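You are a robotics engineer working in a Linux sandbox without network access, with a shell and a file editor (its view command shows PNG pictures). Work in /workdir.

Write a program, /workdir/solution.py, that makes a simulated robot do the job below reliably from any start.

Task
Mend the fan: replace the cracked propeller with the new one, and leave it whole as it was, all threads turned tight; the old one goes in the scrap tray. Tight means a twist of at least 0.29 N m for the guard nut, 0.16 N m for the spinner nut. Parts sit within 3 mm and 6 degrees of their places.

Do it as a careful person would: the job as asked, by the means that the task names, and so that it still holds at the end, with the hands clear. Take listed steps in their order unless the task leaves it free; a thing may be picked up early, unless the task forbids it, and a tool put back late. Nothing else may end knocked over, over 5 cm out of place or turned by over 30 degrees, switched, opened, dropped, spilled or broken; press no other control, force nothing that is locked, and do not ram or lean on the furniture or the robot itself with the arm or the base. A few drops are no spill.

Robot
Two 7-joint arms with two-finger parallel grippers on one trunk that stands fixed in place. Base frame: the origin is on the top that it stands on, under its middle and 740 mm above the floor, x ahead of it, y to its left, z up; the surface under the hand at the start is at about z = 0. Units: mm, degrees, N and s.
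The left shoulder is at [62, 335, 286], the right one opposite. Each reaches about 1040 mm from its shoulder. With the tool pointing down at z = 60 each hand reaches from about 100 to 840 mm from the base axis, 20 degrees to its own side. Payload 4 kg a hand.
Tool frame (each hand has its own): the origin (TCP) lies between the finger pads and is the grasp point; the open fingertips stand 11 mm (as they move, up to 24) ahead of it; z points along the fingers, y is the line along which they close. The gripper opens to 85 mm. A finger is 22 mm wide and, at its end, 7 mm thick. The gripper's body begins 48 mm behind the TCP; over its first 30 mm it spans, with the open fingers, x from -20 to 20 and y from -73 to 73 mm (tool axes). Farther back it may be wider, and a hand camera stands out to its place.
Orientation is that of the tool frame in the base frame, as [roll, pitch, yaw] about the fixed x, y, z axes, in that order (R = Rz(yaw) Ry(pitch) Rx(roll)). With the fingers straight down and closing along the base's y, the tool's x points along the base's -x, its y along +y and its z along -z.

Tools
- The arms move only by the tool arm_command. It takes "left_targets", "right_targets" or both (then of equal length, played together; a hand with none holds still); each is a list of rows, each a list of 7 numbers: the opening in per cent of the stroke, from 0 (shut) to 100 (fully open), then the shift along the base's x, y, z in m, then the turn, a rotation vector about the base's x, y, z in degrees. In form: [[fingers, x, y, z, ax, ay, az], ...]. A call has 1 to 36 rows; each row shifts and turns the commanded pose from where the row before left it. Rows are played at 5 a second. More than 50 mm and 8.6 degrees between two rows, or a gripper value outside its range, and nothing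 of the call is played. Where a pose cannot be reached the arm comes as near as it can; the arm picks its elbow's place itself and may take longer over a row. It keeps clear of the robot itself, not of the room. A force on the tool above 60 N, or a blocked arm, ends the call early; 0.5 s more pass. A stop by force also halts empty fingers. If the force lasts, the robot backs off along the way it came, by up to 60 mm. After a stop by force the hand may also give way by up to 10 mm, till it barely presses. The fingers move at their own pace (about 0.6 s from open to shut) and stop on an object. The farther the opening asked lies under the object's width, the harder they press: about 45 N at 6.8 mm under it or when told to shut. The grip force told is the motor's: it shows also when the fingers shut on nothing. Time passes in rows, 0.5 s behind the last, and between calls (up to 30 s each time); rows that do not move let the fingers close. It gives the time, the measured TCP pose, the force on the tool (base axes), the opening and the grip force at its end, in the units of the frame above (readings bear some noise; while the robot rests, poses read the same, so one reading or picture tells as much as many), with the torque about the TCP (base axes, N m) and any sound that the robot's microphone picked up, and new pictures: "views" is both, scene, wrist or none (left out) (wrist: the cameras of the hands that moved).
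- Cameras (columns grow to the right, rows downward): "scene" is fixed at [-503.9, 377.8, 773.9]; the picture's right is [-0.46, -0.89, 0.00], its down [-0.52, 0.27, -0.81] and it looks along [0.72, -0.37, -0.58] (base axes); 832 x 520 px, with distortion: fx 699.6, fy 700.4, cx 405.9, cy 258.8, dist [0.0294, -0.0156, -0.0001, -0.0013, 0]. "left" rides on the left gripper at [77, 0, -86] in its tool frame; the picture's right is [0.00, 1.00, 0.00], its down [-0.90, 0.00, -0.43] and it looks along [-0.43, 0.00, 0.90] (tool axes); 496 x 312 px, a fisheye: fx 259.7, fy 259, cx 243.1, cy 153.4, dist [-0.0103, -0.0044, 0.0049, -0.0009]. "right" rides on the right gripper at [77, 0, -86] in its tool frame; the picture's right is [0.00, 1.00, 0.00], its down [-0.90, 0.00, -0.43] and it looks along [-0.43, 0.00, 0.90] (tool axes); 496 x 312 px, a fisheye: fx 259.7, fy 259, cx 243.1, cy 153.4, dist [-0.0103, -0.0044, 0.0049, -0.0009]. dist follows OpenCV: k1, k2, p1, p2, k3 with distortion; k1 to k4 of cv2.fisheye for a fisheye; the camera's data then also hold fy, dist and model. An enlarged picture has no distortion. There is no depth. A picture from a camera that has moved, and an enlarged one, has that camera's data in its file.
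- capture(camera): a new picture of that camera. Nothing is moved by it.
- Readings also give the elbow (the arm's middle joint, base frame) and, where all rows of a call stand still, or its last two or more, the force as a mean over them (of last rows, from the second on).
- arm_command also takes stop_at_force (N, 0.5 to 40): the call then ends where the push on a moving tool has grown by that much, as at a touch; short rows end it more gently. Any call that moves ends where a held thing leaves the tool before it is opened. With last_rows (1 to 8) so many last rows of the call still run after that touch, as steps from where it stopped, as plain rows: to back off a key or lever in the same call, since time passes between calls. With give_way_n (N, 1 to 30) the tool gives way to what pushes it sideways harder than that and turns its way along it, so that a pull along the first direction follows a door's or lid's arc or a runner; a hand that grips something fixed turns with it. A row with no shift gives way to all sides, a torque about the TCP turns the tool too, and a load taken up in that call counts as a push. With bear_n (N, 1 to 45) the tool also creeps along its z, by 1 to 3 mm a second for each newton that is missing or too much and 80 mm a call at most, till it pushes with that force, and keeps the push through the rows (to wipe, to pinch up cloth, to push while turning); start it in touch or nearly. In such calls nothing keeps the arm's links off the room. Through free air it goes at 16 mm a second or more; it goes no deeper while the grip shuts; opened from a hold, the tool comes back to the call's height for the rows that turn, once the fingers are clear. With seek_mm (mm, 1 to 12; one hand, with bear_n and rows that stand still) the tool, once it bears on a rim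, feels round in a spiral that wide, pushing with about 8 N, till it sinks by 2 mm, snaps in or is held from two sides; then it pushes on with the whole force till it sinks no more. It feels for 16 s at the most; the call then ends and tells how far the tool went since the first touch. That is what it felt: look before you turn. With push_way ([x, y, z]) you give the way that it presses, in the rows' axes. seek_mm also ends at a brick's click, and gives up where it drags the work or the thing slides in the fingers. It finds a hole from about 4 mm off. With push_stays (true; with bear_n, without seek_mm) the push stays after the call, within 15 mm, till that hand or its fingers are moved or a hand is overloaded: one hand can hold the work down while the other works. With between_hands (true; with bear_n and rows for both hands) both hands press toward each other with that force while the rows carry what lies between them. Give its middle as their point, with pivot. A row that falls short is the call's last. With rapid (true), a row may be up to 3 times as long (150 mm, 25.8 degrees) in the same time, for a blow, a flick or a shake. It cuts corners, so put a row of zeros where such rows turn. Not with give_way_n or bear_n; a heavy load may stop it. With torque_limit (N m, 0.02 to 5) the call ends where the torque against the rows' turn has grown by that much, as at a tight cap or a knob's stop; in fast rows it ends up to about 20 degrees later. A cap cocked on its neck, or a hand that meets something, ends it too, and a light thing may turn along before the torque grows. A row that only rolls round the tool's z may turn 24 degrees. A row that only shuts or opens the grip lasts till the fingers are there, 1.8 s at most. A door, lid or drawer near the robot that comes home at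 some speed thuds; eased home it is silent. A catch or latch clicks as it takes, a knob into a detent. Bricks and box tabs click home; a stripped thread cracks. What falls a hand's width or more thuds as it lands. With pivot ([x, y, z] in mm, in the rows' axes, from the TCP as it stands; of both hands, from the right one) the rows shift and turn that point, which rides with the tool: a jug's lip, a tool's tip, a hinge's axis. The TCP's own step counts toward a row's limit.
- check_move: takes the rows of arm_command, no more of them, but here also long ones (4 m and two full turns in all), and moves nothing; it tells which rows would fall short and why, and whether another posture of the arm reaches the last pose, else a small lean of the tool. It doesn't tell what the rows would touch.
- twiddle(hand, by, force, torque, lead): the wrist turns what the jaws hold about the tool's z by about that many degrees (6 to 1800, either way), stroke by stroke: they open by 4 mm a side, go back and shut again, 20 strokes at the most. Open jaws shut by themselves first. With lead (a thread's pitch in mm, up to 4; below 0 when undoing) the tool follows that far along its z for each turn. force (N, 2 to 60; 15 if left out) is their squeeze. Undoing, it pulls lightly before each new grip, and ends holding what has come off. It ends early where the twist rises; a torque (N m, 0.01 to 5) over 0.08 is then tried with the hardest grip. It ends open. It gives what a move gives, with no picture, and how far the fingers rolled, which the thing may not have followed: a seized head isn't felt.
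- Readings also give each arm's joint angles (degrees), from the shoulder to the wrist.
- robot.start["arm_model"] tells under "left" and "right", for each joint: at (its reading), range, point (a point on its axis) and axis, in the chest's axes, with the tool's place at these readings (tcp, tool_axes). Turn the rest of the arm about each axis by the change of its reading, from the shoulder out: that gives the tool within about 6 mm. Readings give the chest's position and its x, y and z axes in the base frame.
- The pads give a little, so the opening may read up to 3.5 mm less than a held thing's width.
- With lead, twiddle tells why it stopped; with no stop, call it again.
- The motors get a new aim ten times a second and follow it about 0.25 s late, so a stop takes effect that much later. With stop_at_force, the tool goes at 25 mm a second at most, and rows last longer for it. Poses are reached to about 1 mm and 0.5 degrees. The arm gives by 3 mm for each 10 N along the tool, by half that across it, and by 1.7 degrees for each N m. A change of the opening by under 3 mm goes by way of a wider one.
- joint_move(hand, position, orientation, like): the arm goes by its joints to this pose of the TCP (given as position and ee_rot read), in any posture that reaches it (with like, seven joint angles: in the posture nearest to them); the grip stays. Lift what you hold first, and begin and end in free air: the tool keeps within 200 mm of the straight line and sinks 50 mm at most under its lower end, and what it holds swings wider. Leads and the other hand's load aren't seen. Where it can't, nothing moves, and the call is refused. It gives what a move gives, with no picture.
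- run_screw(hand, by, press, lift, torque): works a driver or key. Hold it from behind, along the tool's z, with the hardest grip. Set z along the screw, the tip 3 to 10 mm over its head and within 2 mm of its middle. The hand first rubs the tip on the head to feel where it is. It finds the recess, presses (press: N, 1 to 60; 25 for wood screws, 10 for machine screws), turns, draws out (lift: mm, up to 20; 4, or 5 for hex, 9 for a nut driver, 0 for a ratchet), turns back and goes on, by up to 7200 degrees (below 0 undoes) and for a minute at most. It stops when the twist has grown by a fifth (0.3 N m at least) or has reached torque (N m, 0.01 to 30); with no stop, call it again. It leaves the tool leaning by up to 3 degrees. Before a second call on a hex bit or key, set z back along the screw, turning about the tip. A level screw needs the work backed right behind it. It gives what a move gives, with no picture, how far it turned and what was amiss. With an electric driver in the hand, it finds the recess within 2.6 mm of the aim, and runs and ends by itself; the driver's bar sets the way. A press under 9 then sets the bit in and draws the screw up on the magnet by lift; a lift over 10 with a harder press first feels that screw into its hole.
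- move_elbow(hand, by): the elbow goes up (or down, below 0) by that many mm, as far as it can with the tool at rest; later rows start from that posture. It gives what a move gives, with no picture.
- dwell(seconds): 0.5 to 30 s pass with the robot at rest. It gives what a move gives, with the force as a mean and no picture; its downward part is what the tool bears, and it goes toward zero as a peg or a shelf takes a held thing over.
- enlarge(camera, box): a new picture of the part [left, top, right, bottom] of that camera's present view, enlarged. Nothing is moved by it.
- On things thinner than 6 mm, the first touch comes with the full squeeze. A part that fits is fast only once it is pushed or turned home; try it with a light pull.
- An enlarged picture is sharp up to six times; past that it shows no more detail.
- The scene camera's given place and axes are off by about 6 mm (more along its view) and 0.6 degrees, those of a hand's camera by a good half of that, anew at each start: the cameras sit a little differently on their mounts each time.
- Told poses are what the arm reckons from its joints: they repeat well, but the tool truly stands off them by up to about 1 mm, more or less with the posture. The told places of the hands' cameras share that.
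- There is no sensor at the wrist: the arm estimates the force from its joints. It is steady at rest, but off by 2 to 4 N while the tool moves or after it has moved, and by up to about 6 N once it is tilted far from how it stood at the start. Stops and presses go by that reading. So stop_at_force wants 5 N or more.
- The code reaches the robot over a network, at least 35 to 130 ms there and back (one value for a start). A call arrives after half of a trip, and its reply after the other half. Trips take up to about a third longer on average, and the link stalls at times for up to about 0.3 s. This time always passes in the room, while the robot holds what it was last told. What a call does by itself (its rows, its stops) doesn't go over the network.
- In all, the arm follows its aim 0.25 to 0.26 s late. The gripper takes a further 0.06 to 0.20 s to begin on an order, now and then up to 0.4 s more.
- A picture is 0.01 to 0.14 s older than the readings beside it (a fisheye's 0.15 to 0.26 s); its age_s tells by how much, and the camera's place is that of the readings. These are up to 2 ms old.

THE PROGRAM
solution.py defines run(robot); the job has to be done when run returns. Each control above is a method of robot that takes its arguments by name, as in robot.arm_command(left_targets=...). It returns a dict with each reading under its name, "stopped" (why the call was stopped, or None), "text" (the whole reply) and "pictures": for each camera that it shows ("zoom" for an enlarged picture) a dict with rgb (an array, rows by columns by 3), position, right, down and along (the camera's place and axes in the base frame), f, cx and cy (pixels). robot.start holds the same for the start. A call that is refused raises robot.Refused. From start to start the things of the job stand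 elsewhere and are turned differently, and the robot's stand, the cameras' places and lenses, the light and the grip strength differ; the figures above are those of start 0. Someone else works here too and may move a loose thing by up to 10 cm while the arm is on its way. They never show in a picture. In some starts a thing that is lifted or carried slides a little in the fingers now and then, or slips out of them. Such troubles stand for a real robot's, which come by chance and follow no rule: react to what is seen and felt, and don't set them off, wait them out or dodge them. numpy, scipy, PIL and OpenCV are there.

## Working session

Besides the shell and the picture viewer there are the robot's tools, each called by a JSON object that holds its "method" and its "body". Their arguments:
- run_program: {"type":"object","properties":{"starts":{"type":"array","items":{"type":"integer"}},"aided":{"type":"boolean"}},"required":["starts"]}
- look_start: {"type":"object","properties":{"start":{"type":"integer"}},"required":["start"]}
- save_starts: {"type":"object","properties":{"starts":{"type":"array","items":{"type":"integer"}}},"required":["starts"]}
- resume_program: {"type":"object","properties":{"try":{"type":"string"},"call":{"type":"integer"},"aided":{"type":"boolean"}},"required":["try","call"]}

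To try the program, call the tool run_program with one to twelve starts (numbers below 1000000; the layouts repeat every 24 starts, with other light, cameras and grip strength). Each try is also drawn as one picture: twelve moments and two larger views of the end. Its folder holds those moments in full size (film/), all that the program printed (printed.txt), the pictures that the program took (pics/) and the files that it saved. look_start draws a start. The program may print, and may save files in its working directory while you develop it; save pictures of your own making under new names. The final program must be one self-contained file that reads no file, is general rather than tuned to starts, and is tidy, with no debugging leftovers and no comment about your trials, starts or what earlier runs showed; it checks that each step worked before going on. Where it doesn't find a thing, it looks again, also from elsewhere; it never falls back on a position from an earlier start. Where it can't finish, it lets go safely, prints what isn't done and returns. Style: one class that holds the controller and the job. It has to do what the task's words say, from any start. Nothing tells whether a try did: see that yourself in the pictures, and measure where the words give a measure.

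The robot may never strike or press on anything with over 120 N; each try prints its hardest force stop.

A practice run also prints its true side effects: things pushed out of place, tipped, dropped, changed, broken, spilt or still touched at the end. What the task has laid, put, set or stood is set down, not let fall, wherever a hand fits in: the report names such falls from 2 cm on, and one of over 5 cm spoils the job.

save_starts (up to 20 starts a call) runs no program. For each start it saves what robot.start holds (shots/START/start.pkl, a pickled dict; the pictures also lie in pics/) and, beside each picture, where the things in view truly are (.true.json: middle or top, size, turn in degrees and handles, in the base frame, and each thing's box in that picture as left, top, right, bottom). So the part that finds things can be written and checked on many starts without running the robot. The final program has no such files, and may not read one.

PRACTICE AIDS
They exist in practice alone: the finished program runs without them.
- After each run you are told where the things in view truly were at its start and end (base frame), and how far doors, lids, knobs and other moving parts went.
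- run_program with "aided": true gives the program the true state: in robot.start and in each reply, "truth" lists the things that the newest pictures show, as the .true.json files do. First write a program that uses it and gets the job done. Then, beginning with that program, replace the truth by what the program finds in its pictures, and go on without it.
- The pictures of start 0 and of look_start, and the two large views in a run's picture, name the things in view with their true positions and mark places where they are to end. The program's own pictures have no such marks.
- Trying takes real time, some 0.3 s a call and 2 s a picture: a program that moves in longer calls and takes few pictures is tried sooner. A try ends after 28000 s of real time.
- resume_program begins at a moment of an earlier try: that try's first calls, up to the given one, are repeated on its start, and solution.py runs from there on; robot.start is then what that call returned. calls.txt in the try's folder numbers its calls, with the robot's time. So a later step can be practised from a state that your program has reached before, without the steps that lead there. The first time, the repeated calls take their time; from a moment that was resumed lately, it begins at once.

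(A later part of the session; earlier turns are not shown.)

```bash
cd /workdir && cat p1_vision.py
```

```text
"""Mends the cabin fan: swaps its cracked propeller for the new one and rebuilds it."""
from collections import Counter, namedtuple
from contextlib import suppress
from functools import partial
from itertools import combinations, product
from types import SimpleNamespace

import cv2
import numpy as np
from scipy.ndimage import gaussian_filter1d, maximum_filter
from scipy.optimize import least_squares
from scipy.spatial.transform import Rotation as Rot

# Lengths are in mm and angles in degrees. A profile lists (radius, height) of a round part.
KNOB_RADIUS, KNOB_TOP = 21.0, 167.5
PIN_RADIUS, PIN_TOP = 7.9, 123.0
PIN_CIRCLE = 101.8
NUT_RADIUS = 14.8
BORE_RADIUS = 3.5
TRAY_SIDE = 192.0
FINGER_ROW = 186


def wrap(angle, period=360):
    return (angle + period / 2) % period - period / 2


def heading(v):
    return float(np.degrees(np.arctan2(v[1], v[0])))


def unit(angle):
    return np.array([np.cos(np.radians(angle)), np.sin(np.radians(angle))])


def norm(v):
    return float(np.linalg.norm(v))


def at(xy, z):
    return np.array([xy[0], xy[1], z], float)


def down(yaw, tilt=0.0):
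    """Fingers down with the camera side towards yaw; tilt swings the fingers to that side."""
    return Rot.from_euler('ZXY', [yaw, 180, tilt], degrees=True)


def frame(x, z):
    return Rot.from_matrix(np.column_stack([x, np.cross(z, x), z]))


def project(pic, points):
    """Pixels of base-frame points in a picture; points out of its field land far outside."""
    q = np.asarray(points, float) - pic['position']
    x, y, z = q @ pic['right'], q @ pic['down'], q @ pic['along']
    r = np.hypot(x, y) + 1e-9
    angle = np.arctan2(r, z)
    k = pic.get('dist')
    if pic.get('model') == 'fisheye':
        gain = angle * (1 + sum(c * angle ** (2 * i + 2) for i, c in enumerate(k))) / r
    else:
        gain = 1 / np.maximum(z, 1e-6)
        if k is not None and len(k):
            gain = gain * (1 + k[0] * (r * gain) ** 2 + k[1] * (r * gain) ** 4)
    uv = np.stack([pic['f'] * gain * x + pic['cx'], pic.get('fy', pic['f']) * gain * y + pic['cy']], -1)
    return np.where((angle < (1.1 if pic.get('model') == 'fisheye' else 0.8))[..., None], uv, -1e4)


def white_balance(rgb):
    """Gains that turn a picture's pale parts grey."""
    pixels = rgb.reshape(-1, 3).astype(np.float32)
    top = pixels.max(1)
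    pale = pixels[(top > 90) & (top < 250) & (np.ptp(pixels, axis=1) < 0.25 * top)]
    grey = np.median(pale / pale.mean(1, keepdims=True), axis=0) if len(pale) > 500 else np.ones(3)
    return (1 / grey).astype(np.float32)


def sample(pic, xy, z):
    """Colours that a picture shows at a grid of points on the level z, and which of them it shows."""
    uv = project(pic, np.dstack([xy, np.full(xy.shape[:2], z)])).astype(np.float32)
    rows, columns = pic['rgb'].shape[:2]
    seen = (uv[..., 0] > 1) & (uv[..., 0] < columns - 2) & (uv[..., 1] > 1) & (uv[..., 1] < rows - 2)
    rgb = cv2.remap(pic['rgb'].astype(np.float32), uv[..., 0], uv[..., 1], cv2.INTER_LINEAR)
    return rgb * pic['gains'] * seen[..., None], seen


def grid(centre, half, step):
    offsets = np.arange(-half, half + step / 2, step)
    return np.stack(np.meshgrid(centre[0] + offsets, centre[1] + offsets), -1)


def plan_view(pic, centre, half, z, step):
    """The picture laid on the level z: the cells' colours, and their x and y."""
    xy = grid(centre, half, step)
    return sample(pic, xy, z)[0], xy


def coloured(rgb, colour):
    """Mask of a colour: orange (knob, pins), lemon (new propeller), ochre (old one), warm, red or pale."""
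    r, g, b = rgb[..., 0], rgb[..., 1], rgb[..., 2]
    if colour == 'red':
        return (r - np.maximum(g, b) > 0.3 * r + 6) & (g - b < 0.3 * (r - b))
    if colour == 'pale':
        return (np.ptp(rgb, axis=-1) < 0.16 * rgb.max(-1)) & (g > 70)
    hue = 60 * (g - b) / np.maximum(r - b, 1)
    low, high, purity = {'orange': (28, 50.5, 0.4), 'lemon': (46, 68, 0.5), 'ochre': (34, 60, 0.33),
                         'warm': (28, 68, 0.3)}[colour]
    glare = (r > 232) & (hue < 68)  # it makes all of them yellower
    return (hue > low) & ((hue < high) | glare) & (r - b > purity * r + 6)


def warmth(rgb):
    return rgb[..., 0] - rgb[..., 2]


def blobs(mask, xy, least):
    """The patches of a mask that cover at least so many mm2, as arrays of their cells' x and y."""
    step = xy[0, 1, 0] - xy[0, 0, 0]
    count, labels, stats, _ = cv2.connectedComponentsWithStats(mask.astype(np.uint8))
    return [xy[labels == i] for i in range(1, count) if stats[i, cv2.CC_STAT_AREA] * step ** 2 >= least]


def opened(mask, cells):
    kernel = cv2.getStructuringElement(cv2.MORPH_ELLIPSE, (cells, cells))
    return cv2.morphologyEx(mask.astype(np.uint8), cv2.MORPH_OPEN, kernel) > 0


def ring_mean(image, step, inner, outer, weight=None):
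    """For each cell, the image's mean over a ring round it, if wanted weighted by the bearing."""
    x, y = np.moveaxis(grid((0, 0), step * np.ceil(outer / step), step), -1, 0)
    ring = (np.hypot(x, y) >= inner) & (np.hypot(x, y) <= outer)
    kernel = ring / ring.sum() * (weight(np.arctan2(y, x)) if weight else 1)
    return cv2.filter2D(image.astype(np.float32), -1, kernel.astype(np.float32), borderType=cv2.BORDER_CONSTANT)


def peaks(score, xy, least, apart):
    """Places where a score is the highest for so many cells round, the best first."""
    top = (score >= least) & (score == maximum_filter(score, 2 * apart + 1))
    return xy[top][np.argsort(-score[top])][:12]


def fit_circle(points):
    """Middle, radius and median miss of the circle through 2-D points, ignoring stray ones."""
    mean, keep = points.mean(0), np.ones(len(points), bool)
    p = points - mean
    for _ in range(5):
        a, b, c = np.linalg.lstsq(np.column_stack([2 * p[keep], np.ones(keep.sum())]),
                                  (p[keep] ** 2).sum(1), rcond=None)[0]
        radius = np.sqrt(max(c + a * a + b * b, 0))
        miss = abs(np.linalg.norm(p - (a, b), axis=1) - radius)
        keep = miss <= 2.5 * np.median(miss)
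    return mean + (a, b), radius, np.median(miss)


def trace_rim(pic, middle, radius, z, bearings, shade):
    """Middle of the circle of about that radius along which shade falls off outwards, or None."""
    for play in (0.4, 0.2):
        radii = radius * np.linspace(1 - play, 1 + play, int(200 * play))
        xy = middle + unit(bearings).T[:, None] * radii[:, None]
        rgb, seen = sample(pic, xy, z)
        edge = gaussian_filter1d(shade(rgb), 3, axis=1, order=1, mode='nearest').argmin(1)
        middle, size, miss = fit_circle(xy[np.arange(len(xy)), edge])
    scale = max(radius, 7)
    return middle if seen.all() and abs(size - radius) < 0.17 * scale and miss < 0.035 * scale else None


def nearest(places, near, reach):
    places = [place for place in places if place is not None and norm(place - near) <= reach]
    return min(places, key=lambda place: norm(place - near), default=None)


def find_round(pic, near, reach, radius, z, colour):
    """Axes of the upright round parts of a colour that have their top edge on the level z.

    Only the half of the outline away from the camera is traced: the rest is the part's side.
    """
    step = radius / 8
    rgb, xy = plan_view(pic, near, reach + 2 * radius, z, step)
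    strength = warmth(rgb) * coloured(rgb, colour)
    score = ring_mean(strength, step, 0, radius) - ring_mean(strength, step, 1.4 * radius, 1.9 * radius)
    score /= ring_mean(rgb[..., 0], step, 0, radius) + 40
    found = []
    for guess in peaks(score, xy, 0.35, 12):
        away = heading(guess - pic['position'][:2])
        found.append(trace_rim(pic, guess, radius, z, away + np.arange(-100, 101, 4), warmth))
    return [axis for axis in found if axis is not None and norm(axis - near) <= reach]


def find_knob(pic, near, reach):
    return nearest(find_round(pic, near, reach, KNOB_RADIUS, KNOB_TOP, 'orange'), near, reach)


def find_pins(pic, axis):
    """The pin heads that stand round the fan's axis, whole quarter turns apart."""
    heads = [head for head in find_round(pic, axis, PIN_CIRCLE + 13, PIN_RADIUS, PIN_TOP, 'orange')
             if norm(head - axis) > PIN_CIRCLE - 13]
    return max(([head for head in heads if abs(wrap(heading(head - axis) - heading(first - axis), 90)) < 8]
                for first in heads), key=len, default=[])


def find_bores(pic, near, reach, z, colour):
    """Middles of the dark bores in plain tops of a colour on the level z, the clearest first."""
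    step = 0.5
    rgb, xy = plan_view(pic, near, reach + 10, z, step)
    light = np.log(rgb.mean(2) + 10)
    top = ring_mean(light, step, 5, 9)
    unrest = np.sqrt(np.maximum(ring_mean(light ** 2, step, 5, 9) - top ** 2, 0))
    score = top - ring_mean(light, step, 0, BORE_RADIUS) - 2 * unrest
    score *= ring_mean(coloured(rgb, colour), step, 5, 9) > 0.85

    def darkness(rgb):
        light = np.log(rgb.mean(2) + 10)
        return np.minimum(light[:, -1:] - light, 0.25)

    found = [trace_rim(pic, guess, BORE_RADIUS, z, np.arange(0, 360, 6), darkness)
             for guess in peaks(score, xy, 0.06, 20)]
    return [bore for bore in found if bore is not None and norm(bore - near) <= reach]


def find_lying_pins(pic, near, reach, z):
    """Pins that lie on their sides with their axes on the level z: (tip, direction of the head)."""
    step = max(0.2, reach / 250)
    rgb, xy = plan_view(pic, near, reach + 30, z, step)
    found = []
    for patch in blobs(opened(coloured(rgb, 'orange'), 3), xy, 190):
        offsets = patch - patch.mean(0)
        far = np.linalg.norm(offsets, axis=1)
        way = unit(heading(offsets[far > far.max() - 2.5].mean(0)))
        along, across = offsets @ way, offsets @ (-way[1], way[0])
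        shank = abs(along - along.max() + 5) < 2.5
        if 24 < np.ptp(along) < 36 and 13 < np.ptp(across) < 24 and shank.any() and np.ptp(across[shank]) < 9.5:
            tip = patch.mean(0) + way * along.max()
            if norm(tip - near) <= reach:
                found.append((tip, heading(-way)))
    return found


def find_cap(pic, near, z):
    """Direction of the narrow end of the spinner nut, seen from above, if it lies on its side; else None."""
    rgb, xy = plan_view(pic, near, 26, z, 0.4)
    for patch in blobs(opened(coloured(rgb, 'red'), 5), xy, 300):
        _, sides, turn = cv2.minAreaRect(patch.astype(np.float32))
        if min(sides) < 0.82 * max(sides) < 30:
            turn += 90 * (sides[0] > sides[1])
            along = patch @ unit(turn)
            return turn + 180 * ((along > along.max() - 4).sum() > (along < along.min() + 4).sum())
    return None


def find_lumps(pic, near, reach, z, size, colour):
    """Middles, on the level z, of the patches of a colour that are about so wide, whatever their shape."""
    step = size / 16
    rgb, xy = plan_view(pic, near, reach + 1.5 * size, z, step)
    mask = opened(~opened(~coloured(rgb, colour), 3), 9)
    middles = [patch.mean(0) for patch in blobs(mask, xy, 0.4 * size ** 2) if len(patch) * step ** 2 < 1.9 * size ** 2]
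    return [middle for middle in middles if norm(middle - near) <= reach]


def crossing(rays):
    """The point that lies nearest to lines of sight, each given by two points, and its distance from them."""
    across = [np.eye(3) - np.outer(end - start, end - start) / norm(end - start) ** 2 for start, end in rays]
    point = np.linalg.solve(sum(across), sum(a @ start for a, (start, _) in zip(across, rays)))
    return point, max(norm(a @ (point - start)) for a, (start, _) in zip(across, rays))


def lug_contrast(pic, axis, z):
    """How much like a lug the ring round a guard looks on the level z: a row of half degrees for each quarter."""
    xy = axis + unit(np.arange(0, 360, 0.5)).T[:, None] * np.linspace(PIN_CIRCLE - 1, PIN_CIRCLE + 5, 7)[:, None]
    rgb, seen = sample(pic, xy, z)
    light, seen = np.log(rgb.mean(2) + 10).mean(1), seen.all(1)
    contrast = (np.roll(light, 18) + np.roll(light, -18)) / 2 - light
    contrast *= seen & np.roll(seen, 18) & np.roll(seen, -18)
    return gaussian_filter1d(contrast, 5, mode='wrap').reshape(4, -1)


def find_lugs(pic, axis, z):
    """Bearing, to a quarter turn, of the dome's four lugs on the level z, or None."""
    score = lug_contrast(pic, axis, z).sum(0)
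    return score.argmax() / 2 if score.max() > 1 else None


def stray_lugs(pic, axis, bearing):
    """Whether the fan shows at least three lugs beside the pins' holes, which lie at that bearing."""
    beside = abs(wrap(np.arange(0, 90, 0.5) - bearing, 90)) > 11
    return np.sort(lug_contrast(pic, axis, 107), axis=0)[1, beside].max() > 0.25


def quarter_turn(angles):
    """Mean of angles that repeat every 90 degrees."""
    return heading(sum(unit(4 * a) for a in angles)) / 4


def find_fan(pic):
    """Sightings of a guard's knob with pins round it: (number of pins, axis)."""
    return [(len(find_pins(pic, axis)), axis)
            for axis in find_round(pic, (200, 0), 700, KNOB_RADIUS, KNOB_TOP, 'orange')]


def corrected(pic, fault):
    """The picture with its camera shifted and turned by fault, given in the camera's own axes."""
    axes = np.column_stack([pic['right'], pic['down'], pic['along']])
    turned = axes @ Rot.from_rotvec(fault[3:], degrees=True).as_matrix()
    return {**pic, 'position': pic['position'] + axes @ fault[:3],
            'right': turned[:, 0], 'down': turned[:, 1], 'along': turned[:, 2]}


def calibrate(pics, near):
    """Fits a hand camera's fault and the fan's axis and pin angle to several views of the fan."""
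    marks = []
    for pic in pics:
        knob = find_knob(pic, near, 30)
        if knob is not None:
            marks.append((pic, at(knob, KNOB_TOP), None))
            marks += [(pic, at(head, PIN_TOP), heading(head - knob)) for head in find_pins(pic, knob)]
    angles = [angle for _, _, angle in marks if angle is not None]
    if len(angles) < 6 or len(marks) < len(angles) + 3:
        return None

    def misses(x):
        out = [x[:3] / 12, x[3:6] / 1.2]
        for pic, point, angle in marks:
            true = corrected(pic, x[:6])
            ray = sum(true[a] * ((point - pic['position']) @ pic[a]) for a in ('right', 'down', 'along'))
            hit = (true['position'] + ray * (point[2] - true['position'][2]) / ray[2])[:2]
            if angle is None:
                out.append(2 * (hit - x[6:8]))
            else:
                out.append(hit - x[6:8] - PIN_CIRCLE * unit(angle - wrap(angle - x[8], 90)))
        return np.concatenate(out)

    fit = least_squares(misses, [0] * 6 + [*near, quarter_turn(angles)], loss='soft_l1', f_scale=0.5)
    if np.median(abs(fit.fun)) > 0.8:
        return None
    return fit.x[:6], fit.x[6:8], fit.x[8]


def find_tray(pic, near, reach):
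    """Sightings of the red scrap tray: (how whole it shows, middle, direction of a side)."""
    rgb, xy = plan_view(pic, near, reach + 150, 25, 3.0)
    sightings = []
    for patch in blobs(opened(coloured(rgb, 'red'), 3), xy, 9000):
        middle, sides, turn = cv2.minAreaRect(patch.astype(np.float32))
        if max(sides) < 1.3 * TRAY_SIDE:
            sightings.append((1 - max(abs(side / TRAY_SIDE - 1) for side in sides), np.array(middle), turn))
    return sightings


def find_propellers(pic, near, reach, colour, foot=0.0):
    """Sightings of a propeller: (how well three even blades show, hub, direction of a blade)."""
    step = 2.0
    rgb, xy = plan_view(pic, near, reach + 100, foot + 13, step)
    mask = opened(coloured(rgb, colour), 3)
    cos = ring_mean(mask, step, 28, 70, lambda bearing: np.cos(3 * bearing))
    sin = ring_mean(mask, step, 28, 70, lambda bearing: np.sin(3 * bearing))
    score = np.hypot(cos, sin) / 0.3 * ring_mean(mask, step, 0, 14) - ring_mean(mask, step, 86, 100)
    i = np.unravel_index(score.argmax(), score.shape)
    return [(float(score[i]), xy[i], heading((cos[i], sin[i])) / 3)] if score[i] > 0.4 else []


def upside_down(pic, hub):
    """Whether the new propeller lies on its face: the tips of its blades then sweep clockwise."""
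    bearings = np.arange(0, 360, 2.0)
    root, tip = (np.exp(3j * np.radians(bearings)) @ coloured(sample(pic, xy, 13)[0], 'lemon').sum(1)
                 for xy in (hub + unit(bearings).T[:, None] * np.arange(radius, radius + 14, 2)[:, None]
                            for radius in (26, 60)))
    return np.angle(tip * root.conjugate(), deg=True) / 3 < -2


def bare_table(pic, xy):
    """The cells that a hand camera's picture shows as one stretch of bare table under it.

    The table's edge may fade against a wall, so long straight edges are drawn on past their ends.
    """
    light = cv2.GaussianBlur(np.log(pic['rgb'].mean(2, dtype=np.float32) + 8), (0, 0), 1.3)
    slope = np.hypot(cv2.Sobel(light, cv2.CV_32F, 1, 0), cv2.Sobel(light, cv2.CV_32F, 0, 1)) / 8
    plain = (slope < 0.018) & coloured(pic['rgb'] * pic['gains'], 'pale')
    plain[FINGER_ROW:] = False
    bare = opened(sample({**pic, 'rgb': np.dstack([plain] * 3), 'gains': 1}, xy, 0)[0][..., 0] > 0.9, 9)
    bare = bare.astype(np.uint8)
    outline = cv2.dilate(bare, np.ones((5, 5), np.uint8)) - bare
    lines = cv2.HoughLinesP(outline, 1, np.pi / 360, 44, minLineLength=48, maxLineGap=2)
    for first, last in np.reshape([] if lines is None else lines, (-1, 2, 2)):
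        more = np.round((last - first) * 50 / norm(last - first)).astype(int)
        cv2.line(bare, (first - more).tolist(), (last + more).tolist(), 0, 2)
    labels = cv2.connectedComponents(bare)[1]
    under = labels[(bare > 0) & (np.linalg.norm(xy - pic['position'][:2], axis=2) < 220)]
    return labels == np.bincount(under).argmax() if len(under) else np.zeros(bare.shape, bool)
```

```bash
cd /workdir && sed -n 1,420p p2_job.py
```

```text
HANDS = ('left', 'right')
OTHER = {'left': 'right', 'right': 'left'}
SIDE = {'left': 1, 'right': -1}
BASE = {hand: np.array([60.0, 330.0 * SIDE[hand]]) for hand in HANDS}
SHOULDER_Z, UPPER_ARM, FOREARM, WRIST, FINGERTIP = 286.0, 421.0, 314.0, 309.5, 23.3
UP = np.array([0.0, 0.0, 1.0])
BITE = np.array([0.0, 0.0, 20.0])  # the point between the fingertips, in the tool frame
CAMERA = np.array([77.0, 0.0, -86.0])
TALL = 275.0  # nothing that stands on the table is higher
# Balls round the fingers, hand, camera and wrist: x, y, z in the tool frame, and radius.
HAND_BALLS = np.array([(x, side * y, z, radius) for side in (1, -1) for x, y, z, radius in (
    (0, 20, 9, 12), (0, 24, -15, 13), (0, 45, -50, 22), (0, 48, -88, 24), (80, 25, -95, 28), (-22, 15, -105, 28),
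    (0, 0, -125, 50), (0, 0, -210, 56), (0, 0, -300, 56))], float)
# Obstacles are upright drums: x, y, radius, bottom and top. These are the robot's own mast and posts.
POSTS = [(0, 0, 25, 0, 2000), (0, 0, 70, 0, 100), *((*xy, 60, 0, 480) for xy in BASE.values())]
TABLE = grid((0, 0), 1000, 5.0)
WORK_AREA = 720.0  # what looks like bare table farther than this from the fan is not trusted

# width: between the pads; gap: the opening on the way; bite: where the fingertips hold it, over its
# foot; seat: the foot's height in the fan; entry: how far over the seat it begins to go on; play: how
# far over the seat it may seem to end; mark: height of the bore or edge that is looked for; top: its
# whole height; radius: the room that it needs.
Part = namedtuple('Part', 'width gap bite seat entry play mark top radius')
PARTS = {'dome': Part(41.2, 62, 54.7, 103.7, 20, 2.5, 63.8, 64, 112),
         'nut': Part(29.2, 46, 7.5, 125, 11, 8.5, 12, 19, 16),
         'washer': Part(21.8, 36, 4.3, 120, 16, 7, 5, 5, 12),
         'propeller': Part(30.5, 48, 21.5, 94, 42, 8, 26, 26, 80),
         'guard nut': Part(48, 64, 4.5, 73, 0, 0, 12, 12, 24),
         'pin': Part(15.4, 28, 20, 97, 14, 0, 26, 28, 12)}
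PINS = ['pin 1', 'pin 2', 'pin 3', 'pin 4']
WHOLE_FAN = ['new propeller', 'washer', 'spinner nut', 'dome', *PINS]
COLOURS = {'old propeller': 'ochre', 'new propeller': 'lemon'}
KNOB_FACET = 30  # the angle from one flat of the dome's knob to the next
BLADE_MIDDLE = 55.0  # from the hub
DRAG = 50.0  # how far a propeller is drawn at a time
SHANK_WIDTH = 5.6
LYING_PIN = np.array([2.0, 0.0, 23.8])  # the table under its tip, in the frame of the tool that takes its shank
MEETING = np.array([380.0, 0.0, 390.0])  # where one hand passes a part to the other
TRAY_FLOOR = 4.0
THREADS = {'guard nut': (1.5, 0.37), 'spinner nut': (1.0, 0.23)}  # pitch and the torque to reach
TILTS = (0, -20, -35, 45)  # of the tool, for getting at a stray part
CRAMPED = -50  # with less merit than this, a stance is likely to touch something
TRIES, MOST_STEPS = 10, 120


def kind(name):
    return name if name in PARTS else next(word for word in name.split() if word in PARTS)


def part(name):
    return PARTS[kind(name)]


def yaw_of(rotation):
    return heading(rotation.apply((0, 1, 0))) + 90


def leans_low(position, rotation):
    return rotation.apply(UP)[2] > -0.9 and position[2] < 290


def upright_over(position, rotation):
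    return at(position, max(position[2], 200)), down(yaw_of(rotation))


def reaches(hand, position, rotation):
    """Whether an arm with its elbow up can hold the tool there, with the wrist bent down but not too far."""
    wrist = position - rotation.apply((0, 0, WRIST)) - at(BASE[hand], SHOULDER_Z)
    span = norm(wrist)
    if not 249 < span < 724:
        return False
    slope = np.arcsin(wrist[2] / span) - np.arccos((FOREARM ** 2 + span ** 2 - UPPER_ARM ** 2) / (2 * FOREARM * span))
    fingers = rotation.apply(UP)
    along, under = (at(np.cos(angle) * unit(heading(wrist)), np.sin(angle)) @ fingers
                    for angle in (slope, slope - np.pi / 2))
    return along > unit(114)[0] and under > 0


class FanMender:
    """Takes the fan apart, swaps the propeller and builds the fan up again.

    Each step is chosen from what is known of the parts. One that does not come off raises
    RuntimeError, after which the next step is chosen afresh.
    """

    def __init__(self, robot):
        self.robot = robot
        self.readings = dict(robot.start)
        pictures = robot.start['pictures']
        self.gains = {camera: white_balance(pic['rgb']) for camera, pic in pictures.items()}
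        self.first = {hand: (pictures[hand], *self.pose(hand)) for hand in HANDS}
        self.fault = {camera: np.zeros(6) for camera in pictures}
        self.aim = {hand: self.pose(hand) for hand in HANDS}
        self.gap = dict.fromkeys(HANDS, 85.0)
        self.load = dict.fromkeys(HANDS)
        self.resting = dict.fromkeys(HANDS, False)
        self.heard = ''
        self.views = []
        self.fan = self.main = self.bare = self.room = self.bounds = None
        self.axis, self.lugs = {}, {}  # the fan's axis and its pins' bearing, as each arm reckons them
        self.seats = {}  # where a hand felt a part as it took it out of the fan
        self.bias = {}  # how far off a hand's camera saw a part that the hand had just set down
        self.built = ['old propeller', *WHOLE_FAN[1:]]  # what is on the fan, from the bottom up
        self.where = {}  # last known places of the other things
        self.turn = {}  # and their bearings
        self.astray = set()  # parts that are not known to stand upright in the open
        self.buried = set()  # those of them that may lie in the guard, under the propeller
        self.last_found = {}  # where a search for a part ended
        self.tight = set()
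        self.scrapped = self.inspected = False
        self.doing, self.setbacks = '', Counter()  # the step in hand, and how often each one has failed

    # Readings and pictures

    def call(self, control, **arguments):
        reply = getattr(self.robot, control)(**arguments)
        self.readings.update({key: value for key, value in reply.items() if key.startswith(HANDS)})
        self.heard += ' '.join(line for line in reply['text'].splitlines() if line.startswith('heard'))
        return reply

    def pose(self, hand):
        return (np.array(self.readings[hand + '_position'], float),
                Rot.from_euler('xyz', self.readings[hand + '_ee_rot'], degrees=True))

    def width(self, hand):
        return self.readings[hand + '_gripper_width']

    def look(self, camera, point=None, half=None):
        """A picture; with a point, a hand camera's enlarged one of so many mm round that point."""
        if point is None:
            pic = self.call('capture', camera=camera)['pictures'][camera]
        else:
            lens, position, rotation = self.first[camera]
            now, turned = self.pose(camera)
            seen_first = position + (rotation * turned.inv()).apply(point - now)
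            size = np.array(lens['rgb'].shape[1::-1])
            span = np.clip(lens['f'] * half / norm(seen_first - lens['position']), 42, size[1] / 2 - 1)
            middle = np.clip(project(corrected(lens, self.fault[camera]), seen_first), span, size - span)
            box = [int(edge) for edge in (*(middle - span), *(middle + span))]
            pic = self.call('enlarge', camera=camera, box=box)['pictures']['zoom']
        return corrected({**pic, 'gains': self.gains[camera]}, self.fault[camera])

    # Motion

    def follow(self, hand, poses, **options):
        """Plays the tool through the poses; False if a touch ended the move."""
        rows, (position, rotation) = [], self.aim[hand]
        for ahead, turned in poses:
            rows.append([self.gap[hand] / 0.85, *((ahead - position) / 1000).tolist(),
                         *(turned * rotation.inv()).as_rotvec(degrees=True).tolist()])
            position, rotation = ahead, turned
        self.resting[hand] = False
        for first in range(0, len(rows), 36):
            reply = self.call('arm_command', **{hand + '_targets': rows[first:first + 36]}, **options)
            self.aim[hand] = poses[:first + 36][-1]
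            short, off = 'out of reach' in reply['text'], norm(self.pose(hand)[0] - self.aim[hand][0])
            missed = short and off > 8
            if short or off > 20 or reply['stopped'] or 'bear_n' in options:
                self.aim[hand] = self.pose(hand)
            self.check_load(hand)
            if missed and 'would meet' in reply['text'] and not options:
                self.sidestep(hand)
            if missed or (reply['stopped'] and not options):
                raise RuntimeError(f'the {hand} arm did not get through')
            if reply['stopped']:
                return False
        return True

    def move(self, hand, position, rotation=None, step=40, **options):
        """Goes straight to a pose."""
        start, facing = self.aim[hand]
        turn = np.zeros(3) if rotation is None else (facing.inv() * rotation).as_rotvec(degrees=True)
        count = int(max(norm(position - start) / step, norm(turn) / 8)) + 1
        shares = [*np.arange(1, count + 1) / count, 1]
        return self.follow(hand, [(start + share * (position - start),
                                   facing * Rot.from_rotvec(share * turn, degrees=True))
                                  for share in shares], **options)

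    def sidestep(self, hand):
        """Edges away from the robot's mast or other arm, which has held the hand up."""
        position = self.aim[hand][0]
        post = min(np.zeros(2), BASE[OTHER[hand]], key=lambda xy: norm(xy - position[:2]))
        self.move(hand, position + at(20 * unit(heading(position[:2] - post)), 0), stop_at_force=8)

    def settle(self, hand, position, rotation):
        """Goes to a pose and steers out most of what the measured pose then lacks of it."""
        if norm(position - self.aim[hand][0]) > 2:
            self.move(hand, position, rotation, step=20)
        for slack in (0.7, 1.0):
            now, facing = self.pose(hand)
            shift, turn = position - now, (rotation * facing.inv()).as_rotvec(degrees=True)
            if norm(shift) > slack or norm(turn) > slack:
                self.move(hand, self.aim[hand][0] + 0.7 * shift,
                          Rot.from_rotvec(0.7 * turn, degrees=True) * self.aim[hand][1])

    def grip(self, hand, gap):
        self.gap[hand] = gap
        self.follow(hand, [self.aim[hand]] * 2)

    def route(self, hand, position, rotation, step=46):
        """Poses that lead round the robot's posts to a pose, turning the wrist the way it has room for."""
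        start, facing = self.aim[hand]
        ends = [(heading(p[:2] - BASE[hand]), norm(p[:2] - BASE[hand]), p[2]) for p in (start, position)]
        change = np.subtract(ends[1], ends[0])
        twist = -SIDE[hand] * self.readings[hand + '_joint angles'][6]
        spin = change[0] + wrap(yaw_of(rotation) - ends[1][0]) - twist
        spin += wrap(yaw_of(rotation) - yaw_of(facing) - spin)
        rest = ((Rot.from_euler('z', spin, degrees=True) * facing).inv() * rotation).as_rotvec(degrees=True)

        def place(share):
            bearing, radius, z = ends[0] + share * change
            chord = unit(min(abs(change[0]), 120) / 2)[0] / unit(min(abs(change[0]), 120) * (share - 0.5))[0]
            xy = BASE[hand] + max(chord * radius, min(radius, 280)) * unit(bearing)
            for post, berth in ((np.array([-60, 0]), 270), (BASE[OTHER[hand]], 210)):
                berth = min((1 - share) * norm(start[:2] - post) + share * norm(position[:2] - post), berth)
                xy = post + (xy - post) * max(berth / norm(xy - post), 1)
            return at(xy, z)

        shares = np.linspace(0, 1, 61)
        path = np.array([place(share) for share in shares])
        effort = np.maximum(np.linalg.norm(np.diff(path, axis=0), axis=1) / step, (abs(spin) + norm(rest) + 1) / 480)
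        effort = np.append(0, np.cumsum(effort))
        stops = np.interp(np.linspace(0, effort[-1], int(effort[-1]) + 2), effort, shares)
        return [(np.array([np.interp(share, shares, axis) for axis in path.T]),
                 Rot.from_euler('z', share * spin, degrees=True) * facing * Rot.from_rotvec(share * rest, degrees=True))
                for share in [*stops[1:], 1]]

    def swing(self, hand, position, rotation):
        self.follow(hand, self.route(hand, position, rotation))

    def cruise(self, hand):
        """The height at which a hand and its load pass over everything."""
        load = self.load[hand]
        return TALL + 15 + max(FINGERTIP + 10, load.foot[2] + load.sag if load else 0)

    def straighten(self, hand):
        """Brings a tool that leans far, low over the table, up and upright."""
        if leans_low(*self.aim[hand]):
            self.move(hand, *upright_over(*self.aim[hand]))

    def rise(self, hand):
        self.straighten(hand)
        position = self.aim[hand][0]
        if position[2] < self.cruise(hand) - 3:
            self.move(hand, at(position, self.cruise(hand)))

    def fly(self, hand, position, rotation):
        """Takes the tool over the things on the way to a pose in free air, no higher than it has to."""
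        if leans_low(position, rotation):
            self.fly(hand, *upright_over(position, rotation))
            self.move(hand, position, rotation)
            return
        self.rest(OTHER[hand])
        self.straighten(hand)
        poses = [self.aim[hand], *self.route(hand, at(position, self.aim[hand][0][2]), rotation, 30)]
        floor = maximum_filter([self.floor(hand, *pose) for pose in poses], 3, mode='nearest')
        floor = np.maximum(floor, min(poses[0][0][2], position[2]))
        floor[0], floor[-1] = max(floor[0], poses[0][0][2]), max(floor[-1], position[2])
        rows = np.arange(len(poses))
        heights = (floor - 35 * abs(rows - rows[:, None])).max(1)
        if heights[0] > poses[0][0][2] + 1:
            self.move(hand, at(poses[0][0], heights[0]))
        self.follow(hand, [(at(place, z), turned) for (place, turned), z in zip(poses[1:], heights[1:])])
        if heights[-1] > position[2] + 1:
            self.move(hand, position)

    def rest(self, hand):
        """Brings an arm up and to its own side, out of the other one's way."""
        if self.resting[hand]:
            return
        crowded = self.fan is not None and norm(self.fan - BASE[hand]) < 320
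        bearing = 30 * SIDE[hand] * crowded
        position, rotation = at(BASE[hand] + 280 * unit(bearing), 430), down(bearing)
        self.rise(hand)
        self.swing(hand, position, rotation)
        if abs(self.readings[hand + '_joint angles'][2]) > 35 and not self.load[hand]:
            with suppress(self.robot.Refused):  # then the elbow stays where it has drifted to
                self.call('joint_move', hand=hand, position=position.tolist(),
                          orientation=rotation.as_euler('xyz', degrees=True).tolist(),
                          like=[-bearing, -4.5, 0, 88.4, 0, 96, 0])
            self.aim[hand] = self.pose(hand)
        self.resting[hand] = True

    def advance(self, hand, way, distance, force=6):
        """Moves the tool gently along a way or till it touches; returns how far short it ended.

        The force reading is rough, so an early touch counts only when a second try gets no farther.
        """
        goal, short = self.pose(hand)[0] + distance * way, distance
        for _ in range(4):
            free = self.move(hand, self.aim[hand][0] + short * way, step=5, stop_at_force=force)
            before, short = short, (goal - self.pose(hand)[0]) @ way
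            if free or short < 4.5 or short > before - 0.7:
                break
        return short

    def lower(self, hand, z, force=6):
        return self.advance(hand, -UP, self.pose(hand)[0][2] - z, force)

    # Room for the hands

    def distance_from(self, taken):
        return cv2.distanceTransform((~taken).astype(np.uint8), cv2.DIST_L2, 5) * 5

    def near(self, xy, radius):
        return np.linalg.norm(TABLE - xy, axis=2) < radius

    def map_table(self):
        """Notes how far the table reaches, and how far each cell lies from what is neither bare nor a known thing."""
        self.bare &= self.near(self.fan, WORK_AREA)
        known = self.near(self.fan, 165) | self.near((0, 0), 140)
        for xy in (*BASE.values(), *self.where.values()):
            known |= self.near(xy, 150)
        self.room = self.distance_from(opened(~(self.bare | known), 3))
        self.bounds = TABLE[self.bare | known].min(0), TABLE[self.bare | known].max(0)

    def room_at(self, points):
        columns, rows = np.round((points[:, :2] - TABLE[0, 0]) / 5).astype(int).clip(0, len(TABLE) - 1).T
        return self.room[rows, columns]

    def drums(self):
        """The fan as it is built now and the things that stand about, as obstacles."""
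        top = [(84, 0, 144), (24, 0, 169)] if 'dome' in self.built else [(16, 0, 146)]
        drums = [(*self.fan, *drum) for drum in ((78, 0, 90), (111, 88, 126), *top)]
        held = [load.name for load in self.load.values() if load]
        for name, xy in self.where.items():
            if name == 'tray':
                drums += [(*xy + 94 * unit(side) + along * unit(side + 90), 4, 0, 31)
                          for side in self.turn[name] + np.arange(0, 360, 90) for along in np.linspace(-94, 94, 20)]
            elif name not in held:
                drums.append((*xy, part(name).radius, 0, part(name).top + 4))
        return np.array(drums)

    def floor(self, hand, position, rotation):
        """The lowest height at which the tool and its load may pass that place."""
        load = self.load[hand]
        offsets, radii = rotation.apply(HAND_BALLS[:, :3]), HAND_BALLS[:, 3]
        undersides, margin = offsets[:, 2] - radii, 45
        if load:
            offsets, radii = np.vstack([offsets, rotation.apply(load.foot)]), np.append(radii, part(load.name).radius)
            undersides, margin = np.append(undersides, offsets[-1, 2] - load.sag), 15
        points, drums = position + offsets, self.drums()
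        over = np.linalg.norm(points[:, None, :2] - drums[:, :2], axis=2) < drums[:, 2] + radii[:, None] + margin
        tops = np.maximum((over * drums[:, 4]).max(1), TALL * (self.room_at(points) < radii + 35))
        wrist = rotation.apply((0, 0, -WRIST))
        folded = SHOULDER_Z - wrist[2] + np.sqrt(max(260 ** 2 - norm((position + wrist)[:2] - BASE[hand]) ** 2, 0))
        return max((np.maximum(tops, 15) + margin - undersides).max(), folded * (folded > SHOULDER_Z - wrist[2]),
                   300 * (wrist[2] < 0.9 * WRIST))  # lower down, a leaning tool may flip the wrist over

    def clearance(self, position, rotation):
        """The least gap between the hand and anything but what lies between its fingertips."""
        balls, bite = position + rotation.apply(HAND_BALLS[:, :3]), position + rotation.apply(BITE)
        drums = np.array(POSTS + [drum for drum in self.drums()
                                  if norm(bite[:2] - drum[:2]) > drum[2] or not drum[3] - 12 < bite[2] < drum[4] + 5])
        beside = np.linalg.norm(balls[:, None, :2] - drums[:, :2], axis=2) - drums[:, 2]
        beyond = np.maximum(balls[:, 2:] - drums[:, 4], drums[:, 3] - balls[:, 2:])
        gaps = np.where((beside > 0) & (beyond > 0), np.hypot(beside, beyond), np.maximum(beside, beyond)).min(1)
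        gaps = np.minimum(gaps, np.maximum(self.room_at(balls), balls[:, 2] - TALL))
        gaps = np.minimum(gaps, np.where(HAND_BALLS[:, 2] < -40, balls[:, 2], np.inf))
        wrist = balls[HAND_BALLS[:, 1] == 0, :2]  # walls may rise beyond the table, so it keeps well inside
        inside = np.minimum(wrist - self.bounds[0], self.bounds[1] - wrist).min()
        return min((gaps - HAND_BALLS[:, 3]).min(), inside - 80)

    def stance(self, hand, point, offset=BITE, tilt=0, yaws=None):
        """Merit and rotation of the best way to bring a point of the tool to a point of the room."""
        bearing = heading(point[:2] - BASE[hand])
        best = (-np.inf, None)
        for yaw in bearing + np.arange(-120, 121, 15) if yaws is None else yaws:
            rotation = down(yaw, tilt)
            position = point - rotation.apply(offset)
            drawn_back = position - rotation.apply(110 * UP) + 40 * UP
            twist = abs(wrap(yaw - bearing))
            if twist < 150 and abs(bearing) < 135 and all(reaches(hand, p, rotation) for p in (position, drawn_back)):
                gap = min(self.clearance(position - rotation.apply(back * UP), rotation)
                          for back in np.arange(0, 2.4 * abs(tilt) + 1, 50))
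                best = max(best, (min(gap, 30, 3 * gap) - twist / 12, rotation), key=lambda option: option[0])
        return best

    def free_spot(self, hand, name, near, tilt=0, rough=False):
        """Merit and place of the best patch of bare table for a part: handy, not far and with a margin.

        A part that is held roughly may tip or roll, and gets a wider margin.
        """
        taken = ~self.bare | self.near(self.fan, 125)
        for other, xy in self.where.items():
            if other != name:
                taken |= self.near(xy, 150 if other == 'tray' else part(other).radius)
        room = np.minimum(self.distance_from(taken) - part(name).radius, self.room - 65)
        handy = (room > 5) & (TABLE[..., 0] > 110)
        for user in {hand, self.main if name in PINS and not rough else hand}:
            handy &= self.near(BASE[user], 640) & ~self.near(BASE[user], 265) & ~self.near(BASE[OTHER[user]], 190)
        far = np.linalg.norm(TABLE - near, axis=2)
        merit = np.where(handy, np.minimum(room, 130) - far / 25 if rough else np.minimum(room, 45) - far / 7, -np.inf)
        for _ in range(40):
            best = np.unravel_index(merit.argmax(), merit.shape)
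            if merit[best] > -np.inf and self.stance(hand, at(TABLE[best], part(name).bite), tilt=tilt)[0] > 0:
                return merit[best], TABLE[best]
            merit[self.near(TABLE[best], 40)] = -np.inf
        return -np.inf, None

    # Looking round

    def survey(self):
        """Finds the fan and the bare table."""
        for hand in HANDS:
            self.rest(hand)
        self.views = [self.look('scene')]
        self.bare = np.zeros(TABLE.shape[:2], bool)
        tries = self.setbacks[self.doing]
        for hand in HANDS:
            for tilt in (16, -12):
                self.move(hand, self.aim[hand][0], down(-SIDE[hand] * 20 * tries, tilt))
                self.views.append(self.look(hand))
                self.bare |= bare_table(self.views[-1], TABLE)
        sightings = [sighting for view in self.views for sighting in find_fan(view)]
        if not sightings:
            raise RuntimeError('the fan is not in sight')
        votes = [[axis for pins, axis in sightings if norm(axis - first) < 35 for _ in range(1 + pins)]
```

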